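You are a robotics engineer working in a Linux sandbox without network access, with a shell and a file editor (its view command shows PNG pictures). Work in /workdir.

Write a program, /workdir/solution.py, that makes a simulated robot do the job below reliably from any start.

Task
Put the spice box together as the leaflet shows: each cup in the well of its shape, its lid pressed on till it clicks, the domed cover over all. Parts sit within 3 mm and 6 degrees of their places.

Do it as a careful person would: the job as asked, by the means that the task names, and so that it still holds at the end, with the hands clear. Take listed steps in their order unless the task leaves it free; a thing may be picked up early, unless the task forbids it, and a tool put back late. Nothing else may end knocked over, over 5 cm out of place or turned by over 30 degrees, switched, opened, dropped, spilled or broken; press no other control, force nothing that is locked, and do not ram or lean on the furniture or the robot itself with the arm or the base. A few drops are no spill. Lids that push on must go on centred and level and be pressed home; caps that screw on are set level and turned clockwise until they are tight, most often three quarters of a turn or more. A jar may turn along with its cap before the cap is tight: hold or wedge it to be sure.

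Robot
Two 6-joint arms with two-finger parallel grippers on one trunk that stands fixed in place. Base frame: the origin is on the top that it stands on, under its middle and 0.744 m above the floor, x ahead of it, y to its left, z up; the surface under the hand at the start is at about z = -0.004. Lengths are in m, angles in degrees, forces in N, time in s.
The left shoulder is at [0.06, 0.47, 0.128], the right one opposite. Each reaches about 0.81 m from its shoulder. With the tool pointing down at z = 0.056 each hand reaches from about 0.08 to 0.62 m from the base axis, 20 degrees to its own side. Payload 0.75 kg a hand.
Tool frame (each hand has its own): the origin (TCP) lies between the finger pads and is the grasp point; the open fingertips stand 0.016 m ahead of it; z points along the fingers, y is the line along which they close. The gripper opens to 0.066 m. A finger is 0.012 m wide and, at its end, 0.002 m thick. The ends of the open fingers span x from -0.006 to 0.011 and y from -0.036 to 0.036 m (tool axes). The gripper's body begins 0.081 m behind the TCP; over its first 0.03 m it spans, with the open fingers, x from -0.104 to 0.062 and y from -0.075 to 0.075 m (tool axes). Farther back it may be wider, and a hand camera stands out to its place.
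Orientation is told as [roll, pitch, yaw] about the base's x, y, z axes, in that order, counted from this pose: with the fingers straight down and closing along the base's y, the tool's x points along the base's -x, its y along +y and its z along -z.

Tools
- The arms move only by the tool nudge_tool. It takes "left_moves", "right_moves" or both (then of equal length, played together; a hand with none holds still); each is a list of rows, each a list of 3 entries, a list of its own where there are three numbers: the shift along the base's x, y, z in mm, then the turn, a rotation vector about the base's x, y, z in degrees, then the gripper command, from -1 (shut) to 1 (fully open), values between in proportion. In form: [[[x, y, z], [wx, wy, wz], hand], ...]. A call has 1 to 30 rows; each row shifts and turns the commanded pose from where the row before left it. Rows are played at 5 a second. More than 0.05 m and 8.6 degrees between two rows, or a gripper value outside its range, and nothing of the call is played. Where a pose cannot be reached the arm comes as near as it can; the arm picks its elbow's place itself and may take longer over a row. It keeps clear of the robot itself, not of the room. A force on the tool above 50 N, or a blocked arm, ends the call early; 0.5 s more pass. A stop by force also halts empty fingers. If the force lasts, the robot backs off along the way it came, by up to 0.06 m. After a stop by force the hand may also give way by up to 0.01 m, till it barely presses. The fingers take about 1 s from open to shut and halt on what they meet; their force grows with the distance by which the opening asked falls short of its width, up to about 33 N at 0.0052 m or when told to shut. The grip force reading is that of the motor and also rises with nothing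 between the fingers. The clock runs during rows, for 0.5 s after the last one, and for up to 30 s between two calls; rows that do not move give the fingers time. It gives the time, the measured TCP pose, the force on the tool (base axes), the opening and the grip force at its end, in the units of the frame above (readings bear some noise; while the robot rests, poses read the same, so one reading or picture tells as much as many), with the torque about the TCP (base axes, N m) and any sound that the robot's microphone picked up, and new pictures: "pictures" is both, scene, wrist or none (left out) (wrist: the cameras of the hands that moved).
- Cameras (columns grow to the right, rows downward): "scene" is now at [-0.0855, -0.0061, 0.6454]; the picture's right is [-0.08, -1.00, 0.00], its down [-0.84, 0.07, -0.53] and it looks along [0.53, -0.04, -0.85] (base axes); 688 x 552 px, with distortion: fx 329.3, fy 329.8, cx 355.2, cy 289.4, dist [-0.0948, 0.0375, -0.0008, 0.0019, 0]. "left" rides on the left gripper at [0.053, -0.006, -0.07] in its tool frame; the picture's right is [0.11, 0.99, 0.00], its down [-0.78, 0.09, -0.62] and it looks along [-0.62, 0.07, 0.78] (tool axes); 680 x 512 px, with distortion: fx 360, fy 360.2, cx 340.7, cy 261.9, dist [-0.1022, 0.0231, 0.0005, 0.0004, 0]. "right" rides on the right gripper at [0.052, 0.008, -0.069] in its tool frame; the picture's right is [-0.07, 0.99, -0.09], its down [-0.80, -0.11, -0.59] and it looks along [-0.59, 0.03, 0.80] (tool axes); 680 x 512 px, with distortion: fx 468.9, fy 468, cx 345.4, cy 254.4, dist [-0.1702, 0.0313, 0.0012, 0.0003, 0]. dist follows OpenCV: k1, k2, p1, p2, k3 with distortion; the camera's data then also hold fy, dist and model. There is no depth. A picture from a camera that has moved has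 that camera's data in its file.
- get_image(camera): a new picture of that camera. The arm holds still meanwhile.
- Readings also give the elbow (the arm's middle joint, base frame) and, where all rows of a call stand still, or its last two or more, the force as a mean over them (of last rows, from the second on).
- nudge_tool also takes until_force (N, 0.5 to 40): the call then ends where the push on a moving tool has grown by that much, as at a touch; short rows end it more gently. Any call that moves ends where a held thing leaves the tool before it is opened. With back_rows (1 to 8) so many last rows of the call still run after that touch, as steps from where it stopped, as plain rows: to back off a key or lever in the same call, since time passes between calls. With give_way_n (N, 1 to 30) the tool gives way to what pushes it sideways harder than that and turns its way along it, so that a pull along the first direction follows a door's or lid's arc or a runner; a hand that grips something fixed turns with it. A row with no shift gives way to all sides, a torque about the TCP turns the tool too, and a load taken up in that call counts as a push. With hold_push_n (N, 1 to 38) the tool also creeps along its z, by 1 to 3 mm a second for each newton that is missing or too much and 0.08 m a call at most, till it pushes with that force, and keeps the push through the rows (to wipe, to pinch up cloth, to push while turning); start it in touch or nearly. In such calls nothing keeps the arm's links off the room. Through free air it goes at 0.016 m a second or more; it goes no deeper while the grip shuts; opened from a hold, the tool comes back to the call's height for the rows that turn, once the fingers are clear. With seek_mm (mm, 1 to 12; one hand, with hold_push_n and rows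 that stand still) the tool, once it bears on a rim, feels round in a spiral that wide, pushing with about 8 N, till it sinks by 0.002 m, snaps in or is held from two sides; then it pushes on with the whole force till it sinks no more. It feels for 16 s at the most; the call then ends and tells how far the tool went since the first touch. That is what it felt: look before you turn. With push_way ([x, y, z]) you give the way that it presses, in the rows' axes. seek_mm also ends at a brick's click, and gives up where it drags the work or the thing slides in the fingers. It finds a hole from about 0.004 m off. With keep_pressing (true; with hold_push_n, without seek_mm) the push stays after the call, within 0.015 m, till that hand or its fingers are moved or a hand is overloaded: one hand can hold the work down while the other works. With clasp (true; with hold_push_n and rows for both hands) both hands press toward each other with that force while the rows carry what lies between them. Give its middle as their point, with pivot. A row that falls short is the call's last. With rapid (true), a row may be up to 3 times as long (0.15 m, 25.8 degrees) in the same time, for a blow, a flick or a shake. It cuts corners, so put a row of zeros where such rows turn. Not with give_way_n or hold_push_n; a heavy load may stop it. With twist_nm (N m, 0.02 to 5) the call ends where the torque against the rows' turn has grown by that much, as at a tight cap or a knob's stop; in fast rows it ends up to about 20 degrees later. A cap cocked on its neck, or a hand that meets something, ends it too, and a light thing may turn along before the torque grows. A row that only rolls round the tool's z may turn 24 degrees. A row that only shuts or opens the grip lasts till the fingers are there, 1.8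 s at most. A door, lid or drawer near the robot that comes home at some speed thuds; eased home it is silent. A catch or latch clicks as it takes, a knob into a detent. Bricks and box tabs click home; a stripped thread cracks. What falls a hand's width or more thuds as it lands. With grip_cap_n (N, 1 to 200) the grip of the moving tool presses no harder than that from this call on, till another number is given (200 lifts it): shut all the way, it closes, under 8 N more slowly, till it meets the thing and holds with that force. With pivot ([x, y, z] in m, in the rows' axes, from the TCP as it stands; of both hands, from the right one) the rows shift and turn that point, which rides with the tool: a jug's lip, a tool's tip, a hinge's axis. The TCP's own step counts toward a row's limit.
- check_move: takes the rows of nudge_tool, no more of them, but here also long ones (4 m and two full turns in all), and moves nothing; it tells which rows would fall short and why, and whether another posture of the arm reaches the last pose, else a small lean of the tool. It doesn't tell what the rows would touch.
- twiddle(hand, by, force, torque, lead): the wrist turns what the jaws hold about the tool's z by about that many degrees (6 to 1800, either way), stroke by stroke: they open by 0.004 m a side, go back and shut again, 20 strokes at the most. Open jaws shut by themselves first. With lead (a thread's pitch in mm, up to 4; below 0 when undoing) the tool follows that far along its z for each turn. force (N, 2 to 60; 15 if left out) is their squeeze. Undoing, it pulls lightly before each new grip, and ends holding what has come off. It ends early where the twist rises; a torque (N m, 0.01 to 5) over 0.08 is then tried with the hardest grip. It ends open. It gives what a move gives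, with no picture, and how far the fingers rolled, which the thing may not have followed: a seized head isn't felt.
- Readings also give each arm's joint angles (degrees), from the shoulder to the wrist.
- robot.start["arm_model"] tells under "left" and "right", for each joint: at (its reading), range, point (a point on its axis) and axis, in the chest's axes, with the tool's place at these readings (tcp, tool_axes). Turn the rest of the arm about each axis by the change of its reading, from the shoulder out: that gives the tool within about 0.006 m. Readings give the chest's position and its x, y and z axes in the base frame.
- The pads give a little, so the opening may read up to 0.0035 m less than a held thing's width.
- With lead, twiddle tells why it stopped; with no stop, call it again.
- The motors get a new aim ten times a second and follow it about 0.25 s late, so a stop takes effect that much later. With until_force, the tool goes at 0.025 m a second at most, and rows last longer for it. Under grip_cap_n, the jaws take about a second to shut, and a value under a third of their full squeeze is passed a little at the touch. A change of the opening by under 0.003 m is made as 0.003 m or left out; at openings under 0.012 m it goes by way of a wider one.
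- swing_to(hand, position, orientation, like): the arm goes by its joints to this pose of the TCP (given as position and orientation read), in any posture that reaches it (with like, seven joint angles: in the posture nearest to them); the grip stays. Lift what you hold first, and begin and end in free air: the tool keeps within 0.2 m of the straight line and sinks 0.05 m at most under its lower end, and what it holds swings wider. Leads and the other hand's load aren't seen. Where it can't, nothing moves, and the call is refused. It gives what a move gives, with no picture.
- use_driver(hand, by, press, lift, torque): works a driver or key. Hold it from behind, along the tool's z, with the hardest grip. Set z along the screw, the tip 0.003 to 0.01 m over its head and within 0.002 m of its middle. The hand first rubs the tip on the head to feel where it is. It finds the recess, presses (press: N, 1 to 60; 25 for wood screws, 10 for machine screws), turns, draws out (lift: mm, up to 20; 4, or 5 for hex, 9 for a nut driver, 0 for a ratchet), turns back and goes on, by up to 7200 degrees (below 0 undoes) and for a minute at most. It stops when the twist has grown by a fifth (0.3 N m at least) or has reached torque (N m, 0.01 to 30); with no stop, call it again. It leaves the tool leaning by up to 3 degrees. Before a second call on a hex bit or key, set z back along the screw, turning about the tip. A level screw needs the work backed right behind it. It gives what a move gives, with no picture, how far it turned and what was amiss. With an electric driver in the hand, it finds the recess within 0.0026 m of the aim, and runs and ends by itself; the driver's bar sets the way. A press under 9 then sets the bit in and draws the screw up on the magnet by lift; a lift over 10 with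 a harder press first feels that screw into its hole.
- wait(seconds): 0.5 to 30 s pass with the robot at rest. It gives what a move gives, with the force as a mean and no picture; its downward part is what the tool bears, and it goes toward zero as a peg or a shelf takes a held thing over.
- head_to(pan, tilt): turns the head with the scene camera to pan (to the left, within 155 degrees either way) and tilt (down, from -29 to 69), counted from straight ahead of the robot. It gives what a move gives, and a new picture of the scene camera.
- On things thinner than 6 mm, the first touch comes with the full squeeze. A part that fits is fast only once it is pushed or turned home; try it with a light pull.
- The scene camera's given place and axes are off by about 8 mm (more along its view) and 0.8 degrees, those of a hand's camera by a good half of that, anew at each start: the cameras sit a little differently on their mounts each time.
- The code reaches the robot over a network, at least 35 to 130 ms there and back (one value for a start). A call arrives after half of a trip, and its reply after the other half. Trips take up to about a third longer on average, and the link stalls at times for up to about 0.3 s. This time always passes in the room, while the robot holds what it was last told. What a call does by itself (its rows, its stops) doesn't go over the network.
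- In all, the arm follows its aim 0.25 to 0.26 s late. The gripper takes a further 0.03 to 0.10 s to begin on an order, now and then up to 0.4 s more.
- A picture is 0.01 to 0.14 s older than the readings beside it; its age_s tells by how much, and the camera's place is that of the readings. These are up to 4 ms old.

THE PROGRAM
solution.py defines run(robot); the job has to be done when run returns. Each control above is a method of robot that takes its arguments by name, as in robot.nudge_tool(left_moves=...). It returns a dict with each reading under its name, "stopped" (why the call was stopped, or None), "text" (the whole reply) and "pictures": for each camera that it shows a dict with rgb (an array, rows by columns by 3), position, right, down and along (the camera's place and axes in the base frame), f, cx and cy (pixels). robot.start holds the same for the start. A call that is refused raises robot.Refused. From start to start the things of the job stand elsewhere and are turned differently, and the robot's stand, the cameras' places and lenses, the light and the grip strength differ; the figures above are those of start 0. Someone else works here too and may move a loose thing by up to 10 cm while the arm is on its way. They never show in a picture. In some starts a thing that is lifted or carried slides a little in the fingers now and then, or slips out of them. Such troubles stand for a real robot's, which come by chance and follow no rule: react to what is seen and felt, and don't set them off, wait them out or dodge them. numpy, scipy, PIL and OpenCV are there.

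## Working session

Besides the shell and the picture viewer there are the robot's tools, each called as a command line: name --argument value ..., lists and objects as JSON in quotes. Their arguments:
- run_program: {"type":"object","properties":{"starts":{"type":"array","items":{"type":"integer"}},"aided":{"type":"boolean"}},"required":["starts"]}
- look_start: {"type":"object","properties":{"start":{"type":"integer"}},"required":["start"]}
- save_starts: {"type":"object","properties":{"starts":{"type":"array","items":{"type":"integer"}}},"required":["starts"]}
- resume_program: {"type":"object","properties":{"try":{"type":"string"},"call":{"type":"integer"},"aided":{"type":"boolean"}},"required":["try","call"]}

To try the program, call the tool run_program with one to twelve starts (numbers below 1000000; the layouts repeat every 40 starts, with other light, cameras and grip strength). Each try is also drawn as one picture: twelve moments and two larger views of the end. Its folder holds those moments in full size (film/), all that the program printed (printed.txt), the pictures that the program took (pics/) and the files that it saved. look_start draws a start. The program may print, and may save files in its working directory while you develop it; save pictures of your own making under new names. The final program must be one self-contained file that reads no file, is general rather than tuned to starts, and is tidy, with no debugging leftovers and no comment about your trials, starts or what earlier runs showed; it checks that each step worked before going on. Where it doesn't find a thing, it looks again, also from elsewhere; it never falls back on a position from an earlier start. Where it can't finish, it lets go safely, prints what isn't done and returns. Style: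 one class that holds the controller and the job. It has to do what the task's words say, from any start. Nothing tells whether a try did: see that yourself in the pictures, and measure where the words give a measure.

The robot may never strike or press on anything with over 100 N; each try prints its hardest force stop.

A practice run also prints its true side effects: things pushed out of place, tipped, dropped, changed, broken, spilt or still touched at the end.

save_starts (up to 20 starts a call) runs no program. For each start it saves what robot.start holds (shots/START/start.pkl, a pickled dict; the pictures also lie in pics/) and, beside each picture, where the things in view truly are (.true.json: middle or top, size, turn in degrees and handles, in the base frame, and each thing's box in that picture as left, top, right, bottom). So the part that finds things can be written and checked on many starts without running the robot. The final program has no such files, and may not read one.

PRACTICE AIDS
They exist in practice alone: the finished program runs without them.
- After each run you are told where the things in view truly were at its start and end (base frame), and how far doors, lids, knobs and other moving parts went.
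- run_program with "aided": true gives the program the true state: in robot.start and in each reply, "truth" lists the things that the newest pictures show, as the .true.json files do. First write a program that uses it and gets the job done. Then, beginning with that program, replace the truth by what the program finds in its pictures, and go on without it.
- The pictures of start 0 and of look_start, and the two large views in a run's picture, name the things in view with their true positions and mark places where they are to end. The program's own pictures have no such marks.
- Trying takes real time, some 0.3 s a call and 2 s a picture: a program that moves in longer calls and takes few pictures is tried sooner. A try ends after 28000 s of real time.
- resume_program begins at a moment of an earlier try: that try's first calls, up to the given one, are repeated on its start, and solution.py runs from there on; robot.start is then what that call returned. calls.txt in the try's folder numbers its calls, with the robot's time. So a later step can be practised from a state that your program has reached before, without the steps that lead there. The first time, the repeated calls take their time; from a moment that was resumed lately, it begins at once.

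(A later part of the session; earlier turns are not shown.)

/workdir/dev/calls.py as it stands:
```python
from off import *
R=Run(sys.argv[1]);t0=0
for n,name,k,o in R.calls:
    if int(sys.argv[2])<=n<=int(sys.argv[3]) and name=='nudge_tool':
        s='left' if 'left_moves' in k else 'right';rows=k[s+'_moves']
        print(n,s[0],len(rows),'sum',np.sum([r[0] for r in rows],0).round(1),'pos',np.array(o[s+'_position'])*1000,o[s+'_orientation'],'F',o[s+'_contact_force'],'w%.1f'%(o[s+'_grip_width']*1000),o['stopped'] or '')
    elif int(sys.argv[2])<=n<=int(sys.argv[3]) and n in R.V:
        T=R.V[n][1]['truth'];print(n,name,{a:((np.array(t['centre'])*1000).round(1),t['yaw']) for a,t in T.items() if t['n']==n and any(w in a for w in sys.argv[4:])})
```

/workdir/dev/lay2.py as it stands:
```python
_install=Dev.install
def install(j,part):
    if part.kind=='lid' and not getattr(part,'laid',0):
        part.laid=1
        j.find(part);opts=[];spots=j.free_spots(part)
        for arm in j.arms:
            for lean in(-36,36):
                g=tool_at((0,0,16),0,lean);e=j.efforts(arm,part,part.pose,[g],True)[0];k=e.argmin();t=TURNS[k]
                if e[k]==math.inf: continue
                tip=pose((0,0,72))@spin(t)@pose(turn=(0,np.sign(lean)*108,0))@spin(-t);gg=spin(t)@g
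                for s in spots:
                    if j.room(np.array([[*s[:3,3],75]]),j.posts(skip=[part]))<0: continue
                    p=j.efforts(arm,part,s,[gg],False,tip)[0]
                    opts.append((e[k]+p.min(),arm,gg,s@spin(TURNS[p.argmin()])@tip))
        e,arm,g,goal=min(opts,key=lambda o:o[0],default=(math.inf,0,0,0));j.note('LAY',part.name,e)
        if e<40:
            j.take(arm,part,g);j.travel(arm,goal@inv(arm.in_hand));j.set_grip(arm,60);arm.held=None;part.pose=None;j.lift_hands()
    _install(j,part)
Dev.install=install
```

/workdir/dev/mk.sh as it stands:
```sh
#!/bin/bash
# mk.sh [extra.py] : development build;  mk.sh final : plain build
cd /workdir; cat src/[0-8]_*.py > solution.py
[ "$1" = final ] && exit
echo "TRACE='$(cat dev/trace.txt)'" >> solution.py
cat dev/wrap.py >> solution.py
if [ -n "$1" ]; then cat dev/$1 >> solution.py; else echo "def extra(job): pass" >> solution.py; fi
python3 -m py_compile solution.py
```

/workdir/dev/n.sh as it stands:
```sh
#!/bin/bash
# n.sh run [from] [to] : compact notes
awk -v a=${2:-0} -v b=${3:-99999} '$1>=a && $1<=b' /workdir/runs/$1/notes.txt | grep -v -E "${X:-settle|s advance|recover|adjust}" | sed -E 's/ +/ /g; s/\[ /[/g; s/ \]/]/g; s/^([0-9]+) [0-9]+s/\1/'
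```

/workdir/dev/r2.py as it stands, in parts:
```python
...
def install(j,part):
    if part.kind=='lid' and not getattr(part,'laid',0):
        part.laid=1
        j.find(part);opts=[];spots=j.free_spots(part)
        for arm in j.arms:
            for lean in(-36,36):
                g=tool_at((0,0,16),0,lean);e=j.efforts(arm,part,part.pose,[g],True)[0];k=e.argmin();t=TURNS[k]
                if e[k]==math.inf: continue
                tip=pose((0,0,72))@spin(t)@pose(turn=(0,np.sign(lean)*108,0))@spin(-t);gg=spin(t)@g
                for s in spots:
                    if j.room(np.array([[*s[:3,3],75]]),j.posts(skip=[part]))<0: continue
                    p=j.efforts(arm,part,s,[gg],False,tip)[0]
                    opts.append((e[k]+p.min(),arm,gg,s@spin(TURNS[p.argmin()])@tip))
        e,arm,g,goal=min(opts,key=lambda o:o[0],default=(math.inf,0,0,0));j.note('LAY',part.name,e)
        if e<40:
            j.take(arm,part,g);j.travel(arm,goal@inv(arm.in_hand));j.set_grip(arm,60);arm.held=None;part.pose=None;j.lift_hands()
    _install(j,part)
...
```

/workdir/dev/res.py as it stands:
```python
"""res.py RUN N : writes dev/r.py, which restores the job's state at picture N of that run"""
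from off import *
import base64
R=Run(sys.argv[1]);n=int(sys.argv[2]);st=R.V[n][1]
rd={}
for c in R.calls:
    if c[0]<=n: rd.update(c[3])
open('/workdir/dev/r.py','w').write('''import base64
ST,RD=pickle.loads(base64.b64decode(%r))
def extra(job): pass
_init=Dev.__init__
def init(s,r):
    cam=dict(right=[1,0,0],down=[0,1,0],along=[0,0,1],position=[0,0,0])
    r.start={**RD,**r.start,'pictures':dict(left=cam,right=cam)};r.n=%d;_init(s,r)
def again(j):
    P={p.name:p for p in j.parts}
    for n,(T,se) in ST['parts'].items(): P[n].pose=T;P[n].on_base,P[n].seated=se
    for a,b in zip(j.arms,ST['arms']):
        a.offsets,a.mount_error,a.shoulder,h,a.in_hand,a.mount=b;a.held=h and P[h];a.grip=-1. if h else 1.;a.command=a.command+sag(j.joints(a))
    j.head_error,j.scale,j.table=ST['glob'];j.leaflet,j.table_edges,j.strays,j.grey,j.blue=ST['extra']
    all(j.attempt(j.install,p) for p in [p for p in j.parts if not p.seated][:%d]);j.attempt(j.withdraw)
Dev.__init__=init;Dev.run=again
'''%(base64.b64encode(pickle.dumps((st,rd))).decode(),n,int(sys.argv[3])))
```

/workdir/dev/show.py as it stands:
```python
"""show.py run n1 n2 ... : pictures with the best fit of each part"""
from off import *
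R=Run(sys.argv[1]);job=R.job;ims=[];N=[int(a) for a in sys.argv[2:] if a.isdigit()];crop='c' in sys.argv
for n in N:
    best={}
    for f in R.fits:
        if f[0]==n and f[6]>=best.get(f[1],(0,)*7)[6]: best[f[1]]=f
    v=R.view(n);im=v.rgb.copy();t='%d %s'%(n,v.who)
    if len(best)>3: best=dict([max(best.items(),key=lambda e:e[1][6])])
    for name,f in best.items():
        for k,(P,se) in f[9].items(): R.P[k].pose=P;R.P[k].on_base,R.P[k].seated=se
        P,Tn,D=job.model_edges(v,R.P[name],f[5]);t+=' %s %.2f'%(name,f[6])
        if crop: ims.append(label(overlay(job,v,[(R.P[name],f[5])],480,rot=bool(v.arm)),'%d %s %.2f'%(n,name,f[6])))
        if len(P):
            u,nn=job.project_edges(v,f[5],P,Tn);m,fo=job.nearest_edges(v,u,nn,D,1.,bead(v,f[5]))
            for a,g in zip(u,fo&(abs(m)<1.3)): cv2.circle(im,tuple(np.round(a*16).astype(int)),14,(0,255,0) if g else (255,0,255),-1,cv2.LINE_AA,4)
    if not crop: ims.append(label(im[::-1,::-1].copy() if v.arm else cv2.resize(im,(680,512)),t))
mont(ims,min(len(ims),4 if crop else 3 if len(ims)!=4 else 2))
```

```bash
cd /workdir/dev; ./n.sh 037_start181 | head -80; cat r.py | head -30; tail -3 ../runs/037_start181/printed.txt
```

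```text
352 LAY square lid 4.386103320992361
356 track square lid q0.97/156 [-0. 0.1 -0.3] [-0. -0. -0.1] z-0.6
361 track square lid q0.97/139 [-0. -0. -0.1] [-0. -0. -0.] z-0.7
367 held 3 q1.00/96 [1.4 -0.6 -0.1] [-0.7 -0.3 1.4] pinch [3.6 -0.1 10.9] w11.9
386 PLAN square lid right e2.1 lean12 final [315. -216.] [389.7 6.4] 0.8s
390 track square lid q0.96/152 [0.4 0. -0.1] [-0. -0. 0.] z-0.4
392 track square lid q0.94/153 [0. 0.1 0.1] [-0. -0. -0.] z-0.3
395 held 3 q0.97/99 [0.5 0.4 0.1] [0.4 -0.3 -0.6] pinch [3.8 -0.2 8.2] w11.9
399 held 3 q0.87/89 [0.5 0.1 0.1] [-0.3 -0.2 -0.8] pinch [3.5 -0.5 8.2] w11.9
399 track base q0.83/228 [1. 1.1 0.] [-0.2 -0.3 -0.] z0.2
399 sits square cup q0.83/73 [-0.2 0.1 0.] [-0.2 -0.4 -0.4]
401 held 3 q0.94/96 [-0. -0.2 -0.3] [-0. -0.1 0.5] pinch [3.7 -0.5 8.5] w11.9
401 track base q0.89/202 [0.1 -0.6 0.4] [-0.4 -0.1 0.1] z0.6
401 sits square cup q0.92/69 [-0. 0.3 0.] [-0.1 -0.3 -0.4]
407 press 6.0 0 [1.1 1.5 3.] F [-7.3 -9.2 4.8]
408 press 6.0 1.4 [-0.3 -1. 0.8] F [-7. -11. 3.]
409 press 10 [-0.1 -0.6 0.7] F [-5.7 -8.8 8.9]
410 press 17 [-0.2 -0. 0.4] F [-7.5 -9.3 17.4]
411 press 24 [-0.2 -0.2 0.4] F [6.5 8.5 18.3]
412 TEXT ['heard: snap']
412 press 29 [0.1 -0.5 -0.5] F [0.2 -0.1 26.6]
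418 track base q0.86/353 [0.9 0.1 -0.1] [-0.4 0.1 0.] z0.5
418 seat look_over q0.88 [0.5 -0.3 0.9]
418 seat check_seated q0.88 [0.5 -0.3 0.9]
418 sits square lid q0.86/141 [-0. -0.1 -0.1] [-0.1 0. 0.]
419 LAY round lid 4.406571508493441
423 track round lid q0.99/147 [-0.1 -0.2 -0.1] [-0. -0. -0.] z-1.5
425 track round lid q0.97/137 [-0.2 0.3 -0.] [-0. -0. -0.] z-1.6
431 held 3 q1.00/97 [1.7 -1.8 0.2] [-0.5 0.2 0.] pinch [3.5 -0.1 10.8] w11.9
451 PLAN round lid left e1.9 lean-0 final [168.6 -31.3] [346.2 53.9] 3.3s
455 track round lid q0.99/152 [-0.5 -0.3 0.4] [-0. 0. -0.] z-1.3
459 track round lid q0.99/149 [-0. 0.1 0.3] [-0. -0. 0.] z-1.0
462 held 3 q0.92/92 [-0.4 -0. 0.3] [0.1 -0.3 -0.] pinch [4.3 -0. 8.1] w11.9
466 held 3 q0.86/85 [-0.3 0.2 0.5] [0. -0.1 -0.] pinch [4.6 -0.2 7.6] w11.9
466 track base q0.86/253 [-0.7 0.1 -0.1] [0. -0. 0.] z0.4
466 sits round cup q0.87/48 [0. 0.1 -0.] [-0.1 0.1 -0.]
470 held 3 q0.84/84 [-0.1 0.4 0.4] [0.1 0.6 0.] pinch [4.9 0. 7.2] w11.9
470 track base q0.83/211 [0.2 0. -0.1] [0.2 -0. 0.1] z0.3
470 sits round cup q0.80/37 [0. 0.2 -0.] [-0.2 0.1 0.]
474 press 6.0 0 [-0.1 0.2 1.6] F [0.8 -0.6 7.8]
475 press 10 [-0. 0.1 1.3] F [4.7 -6.1 16.3]
476 TEXT ['heard: snap']
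476 press 17 [-0.3 0.4 0.3] F [3.1 -3. 19.7]
482 track base q0.86/590 [0.2 0.1 -0.2] [0.1 -0.2 0.2] z0.1
482 seat look_over q0.94 [0.2 0. 0.1]
482 seat check_seated q0.94 [0.2 0. 0.1]
482 sits round lid q0.94/153 [-0. 0. 0.] [-0. -0. -0.]
483 LAY oval lid 5.265487247678781
487 track oval lid q0.98/148 [-0.5 0.8 2.2] [-0.1 0. -0.] z-0.7
490 track oval lid q0.97/139 [-0. -0.1 -0.1] [-0. 0. 0.] z-0.8
496 held 3 q0.97/92 [-3.3 -4.8 0.1] [-0.6 0. -0.7] pinch [5.3 0.1 12.4] w11.9
515 PLAN oval lid left e7.0 lean-24 final [96.4 1.3] [344.8 -37.4] 10.3s
519 track oval lid q1.00/136 [-0. -0.2 -0.] [0. 0. -0.2] z-0.5
521 track oval lid q1.00/134 [-0.1 -0. -0.] [0. 0. -0.] z-0.6
527 held 3 q1.00/104 [-1.3 0.3 -0.2] [0. 0.2 -3.9] pinch [4. -0. 10.5] w11.9
531 held 66 q0.71/74 [-0.3 -0.1 -0.5] [0.5 0.2 -0.3] pinch [4. 0.1 11.] w11.9
531 track base q0.77/111 [-0.4 -0.5 -0.3] [0. 0.3 -0.6] z-0.2
531 sits oval cup q0.00/0 [0. 0. 0.] [0. 0. 0.]
534 held 66 q0.71/72 [0.3 -0.1 -0.1] [0.1 -0.1 -0.5] pinch [4. -0.2 11.2] w11.9
534 track base q0.73/102 [-0.1 -0.3 -0.2] [0.1 0.3 0.1] z-0.4
534 sits oval cup q0.00/0 [0. 0. 0.] [0. 0. 0.]
538 press 6.0 0 [0.7 0.7 0.5] F [-7.1 7.7 5.8]
539 press 10 [1.1 -0.2 -0.] F [4. -4.3 13.1]
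540 TEXT ['heard: snap']
540 press 17 [0.5 0.4 -0.8] F [-4.1 5.6 16.7]
546 track base q0.77/526 [0.3 -0.1 0.2] [-0. 0. -0.1] z-0.2
546 seat look_over q0.89 [0.2 -1.1 2.2]
546 seat check_seated q0.89 [0.2 -1.1 2.2]
546 sits oval lid q0.85/137 [-0. -0.1 -0.2] [-0.1 0.1 0.3]
547 LAY hexagonal lid 4.879656172649186
553 track hexagonal lid q0.97/153 [-1.5 1.3 -0.1] [-0. -0. -0.] z-3.4
555 track hexagonal lid q0.99/140 [0. -0.3 -0.] [-0. -0. -0.1] z-3.5
561 held 3 q0.91/86 [0.4 1.7 0.1] [0.4 -1.4 0.5] pinch [3.6 -0.3 13.7] w11.9
579 PLAN hexagonal lid left e0.8 lean-0 final [168.7 9.4] [299.1 7.9] 0.9s
583 track hexagonal lid q0.97/151 [0.1 -0.8 0.1] [0. -0. -0.1] z-2.9
585 track hexagonal lid q0.94/147 [-0.1 0.4 0.7] [0.2 -0. 0.] z-2.2
590 held 3 q0.91/91 [-0.6 -1.5 0.8] [0.3 -0.9 -0.8] pinch [4. -0.1 9.] w11.9
594 held 3 q0.92/93 [0.3 0.4 0.8] [-0.1 -0.5 0.2] pinch [4.2 0.3 8.2] w11.9
594 track base q0.84/365 [-0.6 0.2 1.] [0. 0.3 0.2] z0.8
594 sits hexagonal cup q1.00/63 [0.2 -0.2 -0.] [0. 0. -0.2]
import base64
ST,RD=pickle.loads(base64.b64decode('gASVgBcAAAAAAAB9lCiMBXBhcnRzlH2UKIwEYmFzZZSMFm51bXB5Ll9jb3JlLm11bHRpYXJyYXmUjAxfcmVjb25zdHJ1Y3SUk5SMBW51bXB5lIwHbmRhcnJheZSTlEsAhZRDAWKUh5RSlChLAUsESwSGlGgHjAVkdHlwZZSTlIwCZjiUiYiHlFKUKEsDjAE8lE5OTkr/////Sv////9LAHSUYolDgBYdPAEHauY/+fHCT7PW5j8AAAAAAAAAAOi4NT0efXVA+fHCT7PW5r8WHTwBB2rmPwAAAAAAAAAAd14UqvH+HkAAAAAAAAAAAAAAAAAAAAAAAAAAAAAA8D+krvvFzcAKwAAAAAAAAAAAAAAAAAAAAAAAAAAAAAAAAAAAAAAAAPA/lHSUYmgGaAlLAIWUaAuHlFKUKEsBSwRLBIaUaBOJQ4AAAAAAAADwPwAAAAAAAAAAAAAAAAAAAAAAAAAAAAAAAAAAAAAAAAAAAAAAAAAA8D8AAAAAAAAAAAAAAAAAAAAAAAAAAAAAAAAAAAAAAAAAAAAAAAAAAPA/AAAAAAAAAAAAAAAAAAAAAAAAAAAAAAAAAAAAAAAAAAAAAAAAAADwP5R0lGKIhpSGlIwKc3F1YXJlIGN1cJRoBmgJSwCFlGgLh5RSlChLAUsESwSGlGgTiUOAm94Iw0fc5j8XNl72TGTmv0ChcAAZNmQ/TriD/XVaeEDnLUAfPWTmP4XfZdb52+Y/tyvMUIkagb9RsbRYm/AaQNEe2FKkt3A/QaMT0jaCfz+3nmB7sP/vP2DF4/61Xf0/AAAAAAAAAAAAAAAAAAAAAAAAAAAAAAAAAAAAAAAA8D+UdJRiaAZoCUsAhZRoC4eUUpQoSwFLBEsEhpRoE4lDgKxQkzVcFFA/dZPGAMH/77+LC7PRE35/PywgwXnzaUBAARrphe3/7z+vUDk3LCFPP8COf/1tv3C/1P9tazsAQEDRHthSpLdwP0GjE9I2gn8/t55ge7D/7z+qyLZi1LcUQAAAAAAAAAAAAAAAAAAAAAAAAAAAAAAAAAAAAAAAAPA/lHSUYoiGlIaUjAlyb3VuZCBjdXCUaAZoCUsAhZRoC4eUUpQoSwFLBEsEhpRoE4lDgCVwhmeY0es/Ep+MbTuh378C792V5EFlv63qyVsDh3VATt6IsPeg3z9ILT62lNHrPzfNRFm/yXS/H3P6o4HGSkC3PseEgINzP8FgPoRio2k/YsMd7t3/7z+o4XcpBj/7PwAAAAAAAAAAAAAAAAAAAAAAAAAAAAAAAAAAAAAAAPA/lHSUYmgGaAlLAIWUaAuHlFKUKEsBSwRLBIaUaBOJQ4ATvt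RQqmXQP3W80J+O7u6/WWCDvjyRXT+4ihyjxCBAwBfsRol57u4/yxUrzHRl0D9ZCcnaiiV2v7CceKLwQkBAtz7HhICDcz/BYD6EYqNpP2LDHe7d/+8/vM9bbSgwFEAAAAAAAAAAAAAAAAAAAAAAAAAAAAAAAAAAAAAAAADwP5R0lGKIhpSGlIwIb3ZhbCBjdXCUaAZoCUsAhZRoC4eUUpQoSwFLBEsEhpRoE4lDgFojKjtG/+8/iJkzA4BoVb+LvPoCjCCLv20aF/C5dXVAnYTw+1DoVT+lJ9Gd+P/vPyeyJcfOxmI/JA15zScXQ8BpvoLH8x6LPxwKS1+G62K/Bxwmg0L/7z8AO5yHrkL8PwAAAAAAAAAAAAAAAAAAAAAAAAAAAAAAAAAAAAAAAPA/lHSUYmgGaAlLAIWUaAuHlFKUKEsBSwRLBIaUaBOJQ4Cm8V2Is2HmPx+7JW4t3ua/eL+oO+xZhr/kugQyfTpAQAIxDeHa3eY/uvbcF15i5j9iB4i3qBKAv3hhWNYfQEDAab6Cx/Meiz8cCktfhutivwccJoNC/+8/EubkhBJxFEAAAAAAAAAAAAAAAAAAAAAAAAAAAAAAAAAAAAAAAADwP5R0lGKIhpSGlIwNaGV4YWdvbmFsIGN1cJRoBmgJSwCFlGgLh5RSlChLAUsESwSGlGgTiUOAnwP1VmjO5r904CgRbHLmv8w8imKIN2a/xm7UjbucckApqoe2FXLmPzrP7YlXzua/fgPx0d/qgT8veWpWAbodQFNuHiLnhoC/pjwFRGe/cT8wK9sGqP/vPzAc3yooVvk/AAAAAAAAAAAAAAAAAAAAAAAAAAAAAAAAAAAAAAAA8D+UdJRiaAZoCUsAhZRoC4eUUpQoSwFLBEsEhpRoE4lDgF5kPhiA/u+/dIKy9LS6kT/4XMCko62Av2DentlgAUDAEfE3OMTDkb+eaE/1sf7vv0t9s9IQLHE/TERxkveIQMBTbh4i54aAv6Y8BURnv3E/MCvbBqj/7z9enrXt8LUTQAAAAAAAAAAAAAAAAAAAAAAAAAAAAAAAAAAAAAAAAPA/lHSUYoiGlIaUjApzcXVhcmUgbGlklGgGaAlLAIWUaAuHlFKUKEsBSwRLBIaUaBOJQ4BAfVkjrBbuP+MVAsu0ydU/AAAAAAAAAAAauJrq4bZyQOMVAsu0ydW/QH1ZI6wW7j8AAAAAAAAAAIheNNBoxWfAAAAAAAAAAAAAAAAAAAAAAAAAAAAAAPA/7HOUNHWVDsAAAAAAAAAAAAAAAAAAAAAAAAAAAAAAAAAAAAAAAADwP5R0lGJOiYaUhpSMCXJvdW5kIGxpZJRoBmgJSwCFlGgLh5RSlChLAUsESwSGlGgTiUOAIRr8////7z98gwC2z5bfPgAAAAAAAAAAezyhQgF+aUB8gwC2z5bfviEa/P///+8/AAAAAAAAAAAoukJpo/ppwAAAAAAAAAAAAAAAAAAAAAAAAAAAAADwP6iMY1fJAhTAAAAAAAAAAAAAAAAAAAAAAAAAAAAAAAAAAAAAAAAA8D+UdJRiTomGlIaUjAhvdmFsIGxpZJRoBmgJSwCFlGgLh5RSlChLAUsESwSGlGgTiUOA9N1rWa/4uT+8ggnZu9XvvwAAAAAAAAAA6E9v2m07VUC8ggnZu9XvP/Tda1mv+Lk/AAAAAAAAAAB9XgGMubUkQAAAAAAAAAAAAAAAAAAAAAD+///////vP9zXcYlTAhrAAAAAAAAAAAAAAAAAAAAAAAAAAAAAAAAAAAAAAAAA8D+UdJRiTomGlIaUjA1oZXhhZ29uYWwgbGlklGgGaAlLAIWUaAuHlFKUKEsBSwRLBIaUaBOJQ4C+mRD35sHvPwxAgq4Idr8/AAAAAAAAAAAMPv03H+1pQAxAgq4Idr+/vpkQ9+bB7z8AAAAAAAAAAPItRkYdbnrAAAAAAAAAAAAAAAAAAAAAAAAAAAAAAPA/EjHL0U5cG8AAAAAAAAAAAAAAAAAAAAAAAAAAAAAAAAAAAAAAAADwP5R0lGJOiYaUhpSMBWNvdmVylGgGaAlLAIWUaAuHlFKUKEsBSwRLBIaUaBOJQ4BR///////vP4Ke5ksFfIo+AAAAAAAAAACtTKHj+GN3QIKe5ksFfIq+Uf//////7z8AAAAAAAAAANvw2g+HZXXAAAAAAAAAAAAAAAAAAAAAAAAAAAAAAPA/zV6PYrFmDMAAAAAAAAAAAAAAAAAAAAAAAAAAAAAAAAAAAAAAAADwP5R0lGJOiYaUhpR1jARhcm1zlF2UKChoBmgJSwCFlGgLh5RSlChLAUsGhZRoE4lDMDj64jxdk+k/X/RntA3NYj9LAduW/OSqv5lsAohkMArATOcpSK5K6r9/rZTkXoTfP5R0lGJoBmgJSwCFlG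gLh5RSlChLAUsESwSGlGgTiUOAoUpqp+n/7z/TeViI7FppvwPyRP3bDmw//AeC79Dixr/7AmXC/UlpP6//kCrw/+8/0KdyQJxVYz+G4iOw+FH9v4En7ewfHmy/QrTNQ2I/Y7/in6/b7f/vPy8ioPnAbRPAAAAAAAAAAAAAAAAAAAAAAAAAAAAAAAAAAAAAAAAA8D+UdJRiaAZoCUsAhZRoC4eUUpQoSwFLA4WUaBOJQxivwIy/E/5NQLYeTWdDfH1Ae9UnVgEeYECUdJRiTmgGaAlLAIWUaAuHlFKUKEsBSwRLBIaUaBOJQ4C3oGH+2Ervv95T+8EuB1E/sqyV+93Eyr9gM/mjpIkhQHKskfI2Bj4/5m+6Zff/7z+Ngwh9fSlnPwBbAcw2W82/U7zLb+/Eyj8ch5t7cN1lP0fNb5TRSu+/MhA7nA/UQEAAAAAAAAAAAAAAAAAAAAAAAAAAAAAAAAAAAAAAAADwP5R0lGJoBmgJSwCFlGgLh5RSlChLAUsESwSGlGgTiUOAfvcreuQkxD8HOaeMOeTov5GpZm4geOO/eE9xfV9RRkBi2XPZw5TvP7IUoVzIq8I/eaMg0ROcsT8AwJeAGLPdP0m4TR8LC6I/iQjn9pCP47/Zifne3UzpPxLrLSERv1DAAAAAAAAAAAAAAAAAAAAAAAAAAAAAAAAAAAAAAAAA8D+UdJRidJQoaAZoCUsAhZRoC4eUUpQoSwFLBoWUaBOJQzA2wzQp30/Vv5v27aPK3tK/5zDBCafgwD/GBCe0bEDkP5jpfR+dm7U/Sv4RX6QtA8CUdJRiaAZoCUsAhZRoC4eUUpQoSwFLBEsEhpRoE4lDgFJImWTq/+8/6mnGrJSIWr/dAPuMqV5xP5h6WwMYLRFAimt7GpZZWz/ZAXS4a//vP7rKWAfIHIi/AMLk88sx0j/BanXDWkpxv4TeUN9tIIg/k9rSyFv/7z9NxGIXrtAUQAAAAAAAAAAAAAAAAAAAAAAAAAAAAAAAAAAAAAAAAPA/lHSUYmgGaAlLAIWUaAuHlFKUKEsBSwOFlGgTiUMYcHzHu0T/TUAiXnqsbHl9wAkReSLhr19AlHSUYk5oBmgJSwCFlGgLh5RSlChLAUsESwSGlGgTiUOA1ghESwQb37/2LYhbMvfrv9LCvELaRng/gNX+fXBgDkDfe6NmVffrvxfbXLccG98/KG1k1njEQL8AAJ67TvCRP0Erxsph72O/6VtuqDM8dr/CeNjj2v/vv46gWLwInkVAAAAAAAAAAAAAAAAAAAAAAAAAAAAAAAAAAAAAAAAA8D+UdJRiaAZoCUsAhZRoC4eUUpQoSwFLBEsEhpRoE4lDgAm80xUkQr6/d9OhYfgR6r8iuvYavyrivzCkZY8FE0pAsBORPsjD7z90WtKzO/u0v+11/dknzLa/AEFHBUnZ878KkUClVKWaP/0O6l3JXuK/tMej2kQw6j8WLJ0R4CBRwAAAAAAAAAAAAAAAAAAAAAAAAAAAAAAAAAAAAAAAAPA/lHSUYnSUZYwEZ2xvYpRoBmgJSwCFlGgLh5RSlChLAUsESwSGlGgTiUOA2YRxQL3/7z9VH1Qk17orP0aZ6hqEVYA/8H6Lva6wBkDhbSty+9wiv6vnmIy0/+8/kbrX8Kxegb8EPjKKCKMEwMQLZWxOVoC/HVQvp+5dgT+iZQDecf/vPxyCszHnFiHAAAAAAAAAAAAAAAAAAAAAAAAAAAAAAAAAAAAAAAAA8D+UdJRiaASMBnNjYWxhcpSTlGgQjAJmOJSJiIeUUpQoSwNoFE5OTkr/////Sv////9LAHSUYkMIzwdKukgW8D+UhpRSlGjRaNRDCM1ej2KxZgzAlIaUUpSHlIwFdHJ1dGiUfZSMBWV4dHJhlCiMBXR5cGVzlIwPU2ltcGxlTmFtZXNwYWNllJOUKVKUfZQojARwb3NllGgGaAlLAIWUaAuHlFKUKEsBSwRLBIaUaBOJQ4BSUhvblvztP6yDYYsqD8E//k79+IWm1D+EZLWzaRiBQAyy9Js8IcC/GFThaeu27z+e7J+uPTemv0PWxJ34lWTA3M0A0BvW1L8AAAAAAAAAAMu0/iuwQe4/AF+PYrFmDMAAAAAAAAAAAAAAAAAAAAAAAAAAAAAAAAAAAAAAAADwP5R0lGKMBGhhbGaUaNFo1EMIDEu2kMNlakCUhpRSlHViaAZoCUsAhZRoC4eUUpQoSwFLCUsDhpRoE4lD2Ffxl1Kjre8/V4q99uIawr9P/myv1dqHwDogsJg1iui/55MVKqKJ5L9gAXRRqfdzwPTyOIHcR+e/rX9P3mb05T9Z0auv03pwwLpzLJ1LAu4/8UOp8gE51j9OvjLfDaSNwN/+V8c1g8A/8zkOS4y77z+4GFastMyCwGlr2nNdh7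u/R3B+aX/Q778ZEqukTD+EwC6UhR4w6dq/I131NZsI7b9AmSFI7LmAwJQ/ffRmwe+/ISRLukWWvz99qxbqk2JRwF4G8LeHue+/fKQOaMzAwD/QvLMF4YVRwJR0lGJdlGjRaBCMAmY0lImIh5RSlChLA2gUTk5OSv////9K/////0sAdJRiQwRcUBI9lIaUUpRo0Wj5QwQra1S9lIaUUpR0lHV9lCiMB3N0b3BwZWSUTowBdJRHQHw2ZmZmZmaMDWxlZnRfcG9zaXRpb26UXZQoRz/M7ZFocrAhRz/ep++dsi0ORz/HO2RaHKwIZYwQbGVmdF9vcmllbnRhdGlvbpRdlChHQAwAAAAAAABHP7mZmZmZmZpHv+ZmZmZmZmZljBJsZWZ0X2NvbnRhY3RfZm9yY2WUXZQoR0ACZmZmZmZmR8AAzMzMzMzNR0AJmZmZmZmaZYwRbGVmdF93cmlzdF90b3JxdWWUXZQoRz+pmZmZmZmaRz+3Cj1wo9cKRz+5mZmZmZmaZYwPbGVmdF9ncmlwX3dpZHRolEc/sMspXp4bCYwQbGVmdF9ncmFzcF9mb3JjZZRHP7mZmZmZmZqMEWxlZnRfam9pbnQgYW5nbGVzlF2UKEc/8ZmZmZmZmkfAQnMzMzMzM0cAAAAAAAAAAEdAYGmZmZmZmkfADAAAAAAAAEdAVXmZmZmZmkc/4zMzMzMzM2WMCmxlZnRfZWxib3eUXZQoR7+ysCDEm6XjRz/eQlruYx+KRz/Z2X9itq59ZYwOcmlnaHRfcG9zaXRpb26UXZQoRz/Spkwvg3tKRz+F6eGwiaAnRz+2Hk92X9iuZYwRcmlnaHRfb3JpZW50YXRpb26UXZQoR7/xmZmZmZmaRz/JmZmZmZmaR0ArmZmZmZmaZYwTcmlnaHRfY29udGFjdF9mb3JjZZRdlChHQBoAAAAAAABHQC1mZmZmZmZHv/mZmZmZmZpljBJyaWdodF93cmlzdF90b3JxdWWUXZQoRz/DMzMzMzMzRz+EeuFHrhR7Rz/Ao9cKPXCkZYwQcmlnaHRfZ3JpcF93aWR0aJRHP7De0ojOcDuMEXJpZ2h0X2dyYXNwX2ZvcmNllEc/uZmZmZmZmowScmlnaHRfam9pbnQgYW5nbGVzlF2UKEdAUCAAAAAAAEdARAzMzMzMzUcAAAAAAAAAAEdATCZmZmZmZke/4zMzMzMzM0dAVSZmZmZmZkdASWZmZmZmZmWMC3JpZ2h0X2VsYm93lF2UKEc/xNnoPkJa7ke/0D/lyR0U5Ec/1G3F1jiGWWWML3JpZ2h0IGpvaW50cyBhbGxvdyBhIHR1cm4gYWJvdXQgdGhlIHRvb2wncyB6IG9mlF2UKEdAXgAAAAAAAEfAa4AAAAAAAGWMDmNoZXN0IHBvc2l0aW9ulF2UKEc/Gjbi6xxDLUcAAAAAAAAAAEc/wGJN0vGp/GWMCmNoZXN0IGF4ZXOUXZQoXZQoRz/wAAAAAAAARwAAAAAAAAAARwAAAAAAAAAAZV2UKEcAAAAAAAAAAEc/8AAAAAAAAEcAAAAAAAAAAGVdlChHAAAAAAAAAABHAAAAAAAAAABHP/AAAAAAAABlZYwOaGVhZCBwYW4sIHRpbHSUXZQoR7+5mZmZmZmaR0BOAAAAAAAAZYwubGVmdCBqb2ludHMgYWxsb3cgYSB0dXJuIGFib3V0IHRoZSB0b29sJ3MgeiBvZpRdlChHQGVAAAAAAABHwGVAAAAAAABljAV0YWtlbpSMAJSMD2xlZnRfbWVhbiBmb3JjZZRdlChHQAWuFHrhR65HwABmZmZmZmZHQAa4UeuFHrhljBByaWdodF9tZWFuIGZvcmNllF2UKEdAHx64UeuFH0dALXrhR64Ue0e/6UeuFHrhSGV1hpQu'))
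def extra(job): pass
_init=Dev.__init__
def init(s,r):
    cam=dict(right=[1,0,0],down=[0,1,0],along=[0,0,1],position=[0,0,0])
    r.start={**RD,**r.start,'pictures':dict(left=cam,right=cam)};r.n=351;_init(s,r)
def again(j):
    P={p.name:p for p in j.parts}
    for n,(T,se) in ST['parts'].items(): P[n].pose=T;P[n].on_base,P[n].seated=se
    for a,b in zip(j.arms,ST['arms']):
        a.offsets,a.mount_error,a.shoulder,h,a.in_hand,a.mount=b;a.held=h and P[h];a.grip=-1. if h else 1.;a.command=a.command+sag(j.joints(a))
    j.head_error,j.scale,j.table=ST['glob'];j.leaflet,j.table_edges,j.strays,j.grey,j.blue=ST['extra']
    all(j.attempt(j.install,p) for p in [p for p in j.parts if not p.seated][:4]);j.attempt(j.withdraw)
Dev.__init__=init;Dev.run=again
```

```bash
cd /workdir/dev; python3 calls.py 036_start181 374 383 | cut -c1-150; python3 res.py 036_start181 382 2; sed 's/\*108/*128/; s/(0,0,72)/(0,0,80)/; s/if part.kind==.lid. and/if part.kind=="lid" and part.shape!="square" and/' lay2.py > lay3.py; python3 res.py 036_start181 382 4; cat r.py lay3.py > r2.py; ./mk.sh r2.py
```

```text
375 get_image {}
376 r 21 sum [ -66.5 -319.    30.5] pos [ 231.  -471.3  181.3] [-0.5, -0.6, -2.2] F [4.9, 1.8, 3.7] w59.7 
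378 get_image {}
379 r 13 sum [ 38.8 273.4 -79.2] pos [ 268.9 -205.1   97.9] [-1.1, 10.3, 38.0] F [-4.9, -8.8, -0.5] w59.7 
380 get_image {}
381 r 3 sum [0. 0. 0.] pos [ 269.4 -204.7   97.4] [-1.1, 10.2, 38.0] F [-5.0, -7.9, -1.2] w65.6 
382 get_image {}
383 r 13 sum [ -39.7 -274.1   79.2] pos [ 230.2 -472.3  180.1] [-0.8, -0.4, -2.0] F [6.2, 3.0, 2.8] w65.6 
```

resume_program --try "036_start181" --call 382

```text
start 181: the program ran to its end; ended at 801 s after 226 calls; force stops 1, the hardest at 50 N; side effects: none; picture: runs/038_start181/film.png
truly, at the start (base frame, m): spice box base middle [0.342, 0.011, 0.005], turned -45.0 degrees; round spice cup middle [0.145, 0.079, 0.015], turned 164.0 degrees; square spice cup middle [0.399, 0.197, 0.015], turned 157.0 degrees; hexagonal spice cup middle [0.499, -0.061, 0.015], turned 178.0 degrees; oval spice cup middle [0.433, 0.125, 0.015], turned -165.0 degrees; domed cover middle [0.377, -0.342, 0.046], turned 85.0 degrees; round copper lid middle [0.203, -0.206, 0.007], turned 103.0 degrees; square copper lid middle [0.299, -0.188, 0.007], turned 161.0 degrees; hexagonal copper lid middle [0.207, -0.421, 0.007], turned 173.0 degrees; oval copper lid middle [0.084, 0.012, 0.007], turned -95.0 degrees; leaflet middle [0.643, -0.174, 0.127], turned -97.0 degrees
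truly, at the end (base frame, m): spice box base middle [0.341, 0.007, 0.005], turned -44.0 degrees; round spice cup middle [0.341, 0.054, 0.019], turned -165.0 degrees; square spice cup middle [0.388, 0.008, 0.019], turned -134.0 degrees; hexagonal spice cup middle [0.295, 0.006, 0.019], turned -44.0 degrees; oval spice cup middle [0.342, -0.039, 0.019], turned -178.0 degrees; domed cover middle [0.377, -0.342, 0.046], turned 85.0 degrees; round copper lid middle [0.341, 0.054, 0.043], turned 114.0 degrees; square copper lid middle [0.388, 0.008, 0.043], turned 136.0 degrees; hexagonal copper lid middle [0.295, 0.006, 0.043], turned 135.0 degrees; oval copper lid middle [0.342, -0.039, 0.043], turned -178.0 degrees
Trouble: stopped in row 1 (right hand): the force on the tool passed its limit at 50 N (the readings are from after the stop); the commanded pose is now the measured one
```

```bash
cd /workdir/dev; X='track base|sits|seat ' ./n.sh 038_start181 | cut -c1-140 | head -90
```

```text
382 advance square lid
399 PLAN square lid right e4.3 lean85 RELAY [276.8 -208.6] [215. 0.] 2.8s
403 track square lid q0.75/107 [-1.6 0.5 0.1] [0.3 -0.2 0.6] z16.8
404 settle 1 [-0.1 0.3 -2.] [-0.4 -0.1 -0.3]
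405 track square lid q0.78/111 [0.2 0.6 1.] [-1.3 1.7 -0.5] z17.8
409 settle 4 [0.3 0.9 1.6] [0.4 -0. -0.]
411 held 3 q0.82/105 [1. 0.9 -0.3] [0.5 -1.8 1.1] pinch [-7.2 -0.5 12.2] w33.5
412 set_down right [215. 0. -3.6][0. 0. 120.]
415 held 3 q0.85/107 [-0.1 0.3 -0.] [-0. 0.2 -0.1] pinch [-7.2 -0.2 12.3] w33.5
417 settle 2 [1. -1.2 -1.8] [-0.1 -0.1 -0.3]
418 press 3.0 [0.6 0.4 -1.] F [0.2 -3.4 5.6]
424 track square lid q0.95/144 [2.1 1.3 -0.7] [0. -0. 0.9] z-0.7
424 advance square lid
429 PLAN square lid right e2.2 lean12 final [217.1 1.3] [389.7 6.4] 0.8s
433 track square lid q0.94/148 [0.2 -0.4 -0.2] [-0. -0.1 0.1] z-0.9
434 settle 1 [-0.6 0.2 -2.4] [-0.1 -0.1 -0.2]
435 track square lid q0.96/152 [-0.1 -0.1 -0.1] [0. -0.1 0.] z-1.0
439 settle 4 [-0.7 0.7 -0.3] [0.2 -0.1 -0.1]
441 held 3 q0.97/97 [-1.7 1.2 0.] [-0. -0.1 0.3] pinch [4.9 -0.6 9.2] w11.9
445 held 3 q0.92/91 [-0.1 0.3 0.3] [0.1 0. 0.] pinch [4.8 -0.3 9.] w11.9
446 settle 1 [0.4 0.6 -2.1] [-0.2 0. 0.]
447 held 3 q0.93/92 [0.3 -0.1 -0.] [0. 0.1 0.] pinch [4.6 -0.6 9.] w11.9
448 settle 1 [0.1 -0.5 -2.7] [-0.1 0. -0.]
452 settle 4 [0.1 0.6 1.7] [0. -0. 0.]
453 press 6.0 0 [0.8 0.6 1.] F [6.2 10. 10.2]
454 press 10 [0.7 0.7 0.9] F [-4.7 -7.7 12.1]
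455 press 17 [0.4 0.6 0.7] F [4.1 6.2 18.2]
456 TEXT ['heard: snap']
456 press 24 [0.6 0.5 -0.8] F [7.5 11.1 25.1]
463 LAY round lid inf
463 advance round lid
468 PLAN round lid right e2.0 lean12 final [203.9 -207.8] [344.8 53.8] 0.7s
472 track round lid q0.97/154 [0.3 0.4 0.2] [0. -0. -0.] z-1.2
473 settle 1 [0.2 -0.2 -2.3] [-0.5 0.4 -0.2]
474 track round lid q0.93/149 [-0.1 -0.1 0.3] [0. -0. 0.] z-1.0
475 settle 1 [0.6 -0.2 -0.9] [-0.5 0.2 -0.4]
477 held 3 q0.90/95 [1.5 0.6 -0.1] [0.1 0. -0.] pinch [4.1 -0.3 8.6] w11.9
481 held 3 q0.89/93 [0.2 0.1 0.3] [0. -0. 0.] pinch [3.9 -0.4 8.4] w11.9
484 settle 3 [0. -0.2 -2.5] [-0.2 0.2 0.1]
485 held 3 q0.90/94 [-0.2 -0.4 -0.4] [-0.2 -0. -0.] pinch [4.4 -0.4 8.7] w11.9
489 settle 4 [-1.5 0.9 -1.5] [0. 0.2 0.4]
490 settle 1 [0.6 -0.5 1.5] [0.1 0.1 -0.3]
491 press 6.0 0 [1.1 -1.4 3.] F [-2.5 -5.5 8.1]
492 press 6.0 1.4 [-0. -0.4 0.6] F [-6.8 -11.2 2.5]
493 press 10 [0.3 -0.1 0.3] F [-4.3 -9.8 10.6]
494 TEXT ['heard: snap']
494 press 17 [0.3 -0.2 -0.8] F [-4.4 -8.6 15.5]
501 LAY oval lid inf
501 advance oval lid
506 PLAN oval lid right e10.1 lean-24 final [84.9 10.4] [342.9 -37.6] 10.2s
510 track oval lid q1.00/134 [0.2 0.2 0.] [-0. -0. -0.] z-2.9
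511 settle 1 [-0.1 0.3 -1.5] [-0.2 0.1 0.2]
512 track oval lid q1.00/134 [-0. 0.1 0.2] [-0. -0. 0.] z-2.7
514 settle 2 [0.2 0.9 1.1] [0.2 0.1 0.2]
516 held 3 q1.00/106 [-1.3 0.3 0.1] [-0.4 -0.2 1.5] pinch [4.3 -0.1 11.] w11.9
520 held 3 q0.99/103 [0. -0.3 -0.] [-0.4 -0.7 -0.3] pinch [4.1 -0.3 11.] w11.9
521 settle 1 [0.2 -0.8 -1.5] [0.1 0.3 -0.1]
522 held 3 q0.98/102 [0.1 0.2 -0.1] [-0.2 -0.2 -0.2] pinch [4.3 -0.2 11.1] w11.9
523 settle 1 [0.5 -0.5 -1.6] [-0.1 0.1 -0.4]
525 settle 2 [0.1 -0.4 -1.] [-0.1 0.1 -0.1]
526 press 6.0 0 [0.6 -0.3 0.2] F [-2.7 -2.6 7.1]
527 TEXT ['heard: snap']
527 press 10 [1.1 -0.2 -1.1] F [3.6 2.2 15.1]
534 LAY hexagonal lid inf
534 advance hexagonal lid
538 CHECK right hand would fall short: row 8 (row 8: the arm would meet the robot's body; short by 0.032 m and 5.0 degrees; no clear posture
541 CHECK right hand would fall short: row 8 (row 8: the arm would meet the robot's body; short by 0.033 m and 5.0 degrees; no clear posture
544 CHECK right hand would fall short: row 8 (row 8: the arm would meet the robot's body; short by 0.03 m and 5.0 degrees; no clear posture 
547 CHECK right hand would fall short: row 8 (row 8: the arm would meet the robot's body; short by 0.03 m and 5.0 degrees; no clear posture 
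550 CHECK right hand would fall short: row 8 (row 8: the arm would meet the robot's body; short by 0.032 m and 5.0 degrees; no clear posture
553 CHECK right hand would fall short: row 8 (row 8: the arm would meet the robot's body; short by 0.01 m and 2.0 degrees; no clear posture 
557 PLAN hexagonal lid right e6.6 lean-12 final [207.4 -422.9] [297.6 7.7] 65.2s
561 track hexagonal lid q0.97/150 [-0.2 -0.1 0.1] [0. 0. -0.3] z-3.1
562 settle 1 [-0.9 -0.1 -1.1] [-0. 0.7 -0.]
563 track hexagonal lid q0.96/147 [0.2 0.2 0.3] [0. 0. 0.1] z-2.9
567 settle 4 [0.1 -0.6 1.4] [-0.1 0.4 0.1]
568 TEXT ['stopped in row 1 (right hand): the force on the tool passed its limit at 50 N (the readings are from after the stop); the command
568 !! advance stopped in row 1 (right hand): the force on the tool passed its limit at 50 N (the readings are from after the stop); the com
568 recover
571 advance hexagonal lid
576 PLAN hexagonal lid right e6.4 lean-12 final [207.4 -422.8] [297.6 7.7] 9.2s
580 track hexagonal lid q0.98/153 [-2.7 -7.3 -0.1] [-0. -0. 0.6] z-3.0
581 settle 1 [-0.2 0.4 -1.4] [-0.4 0.5 -0.]
582 track hexagonal lid q0.96/145 [0.2 -0.2 0.1] [-0. -0. 0.3] z-2.9
586 settle 4 [0.3 0.4 1.2] [-0. 0.2 0.2]
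588 held 3 q0.93/91 [1.1 0.1 0.4] [-1.2 -0.2 0.1] pinch [3.6 -0.5 10.3] w11.9
592 held 3 q0.92/89 [0.5 0.2 0.3] [0.9 -0.8 0.2] pinch [3.4 -0.5 10.] w11.9
593 settle 1 [0.1 0.5 -1.2] [-0. -0.1 0.1]
594 held 3 q0.90/87 [-0.1 -0.1 -0.1] [0. 0.1 -0.] pinch [3.4 -0.6 10.1] w11.9
595 settle 1 [-0.5 0.7 -0.5] [0. 0. 0.1]
```

```bash
cd /workdir/dev; python3 calls.py 038_start181 557 590 | cut -c1-170; python3 show.py 038_start181 563 580 582 588
```

```text
558 r 19 sum [-131.7 -393.5  -56.6] pos [ 212.  -423.9   57.6] [-1.3, 12.0, -24.3] F [0.5, 1.3, 4.2] w65.9 
559 get_image {}
560 r 3 sum [0. 0. 0.] pos [ 211.6 -422.9   57.5] [-1.1, 12.2, -24.3] F [1.5, 2.0, 4.5] w27.8 
561 get_image {}
562 r 5 sum [  5.7  -3.3 -16.8] pos [ 217.2 -426.6   41.1] [-1.3, 12.4, -24.3] F [0.3, 1.1, 3.8] w27.8 
563 get_image {}
564 r 6 sum [ -5.7   4.3 -24.3] pos [ 213.3 -425.2   19.4] [-1.4, 12.3, -24.4] F [-1.2, -4.3, 19.2] w27.5 
565 r 2 sum [2.1 0.8 3.5] pos [ 213.  -425.1   19.7] [-0.9, 11.5, -24.2] F [6.0, -3.0, 4.3] w27.8 
566 r 2 sum [ 3.6  1.  -1.9] pos [ 213.3 -424.9   19.4] [-1.3, 12.1, -24.1] F [-9.7, -5.8, 21.2] w27.8 
567 r 2 sum [-6.3 -0.8 -2.8] pos [ 213.4 -424.8   19.4] [-1.2, 12.1, -24.0] F [1.9, -4.3, 22.8] w27.8 
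568 r 3 sum [0. 0. 0.] pos [ 213.8 -423.4   20. ] [-0.6, 12.1, -23.7] F [-0.9, 0.2, 0.5] w20.3 stopped in row 1 (right hand): the force on the tool passed its limit at 50
569 r 3 sum [0. 0. 0.] pos [ 213.8 -423.2   20.1] [-0.6, 12.1, -23.7] F [2.6, 3.1, -2.0] w34.0 
570 r 11 sum [ 24.9  10.2 120.2] pos [ 238.1 -415.1  135.7] [-0.8, 12.0, -23.7] F [-0.7, -1.6, -5.9] w34.3 
572 get_image {}
577 r 14 sum [-29.8  -6.3 -83.7] pos [ 211.3 -419.    59.1] [-0.8, 12.4, 36.0] F [0.7, -1.1, 3.8] w34.3 
578 get_image {}
579 r 3 sum [0. 0. 0.] pos [ 211.3 -419.3   58.1] [-1.1, 12.7, 35.8] F [1.8, -0.3, 3.0] w27.3 
580 get_image {}
581 r 5 sum [  2.7  -4.7 -17. ] pos [ 214.4 -421.8   41.2] [-1.0, 12.8, 36.4] F [0.2, 1.8, 4.3] w27.3 
582 get_image {}
583 r 6 sum [ -4.5  -3.4 -24.5] pos [ 210.1 -425.2   19.7] [-0.9, 12.8, 37.0] F [-1.2, 2.0, 16.7] w27.3 
584 r 2 sum [2.  1.1 3.3] pos [ 210.1 -425.4   20. ] [-0.9, 11.7, 36.6] F [2.3, 4.4, 3.5] w27.3 
585 r 2 sum [ 3.4  2.3 -1.8] pos [ 210.5 -425.3   19.5] [-0.7, 12.4, 36.9] F [-8.7, -3.3, 17.0] w27.3 
586 r 2 sum [-5.7 -2.4 -2.9] pos [ 210.9 -425.1   19.4] [-0.8, 12.4, 37.0] F [-2.1, 0.7, 25.5] w27.3 
587 r 3 sum [0. 0. 0.] pos [ 211.3 -424.7   19.7] [-1.1, 12.4, 36.9] F [-0.2, 0.8, 26.6] w11.9 
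588 get_image {}
589 r 5 sum [ 8.   2.9 33.4] pos [ 211.6 -425.5   43.7] [-1.4, 12.2, 36.6] F [-0.4, -0.6, -6.2] w11.9 
590 r 21 sum [ 83.5 437.7  54.9] pos [301.2  11.2  93.8] [0.0, 11.3, -1.7] F [-9.3, -18.2, -2.9] w11.9 
```

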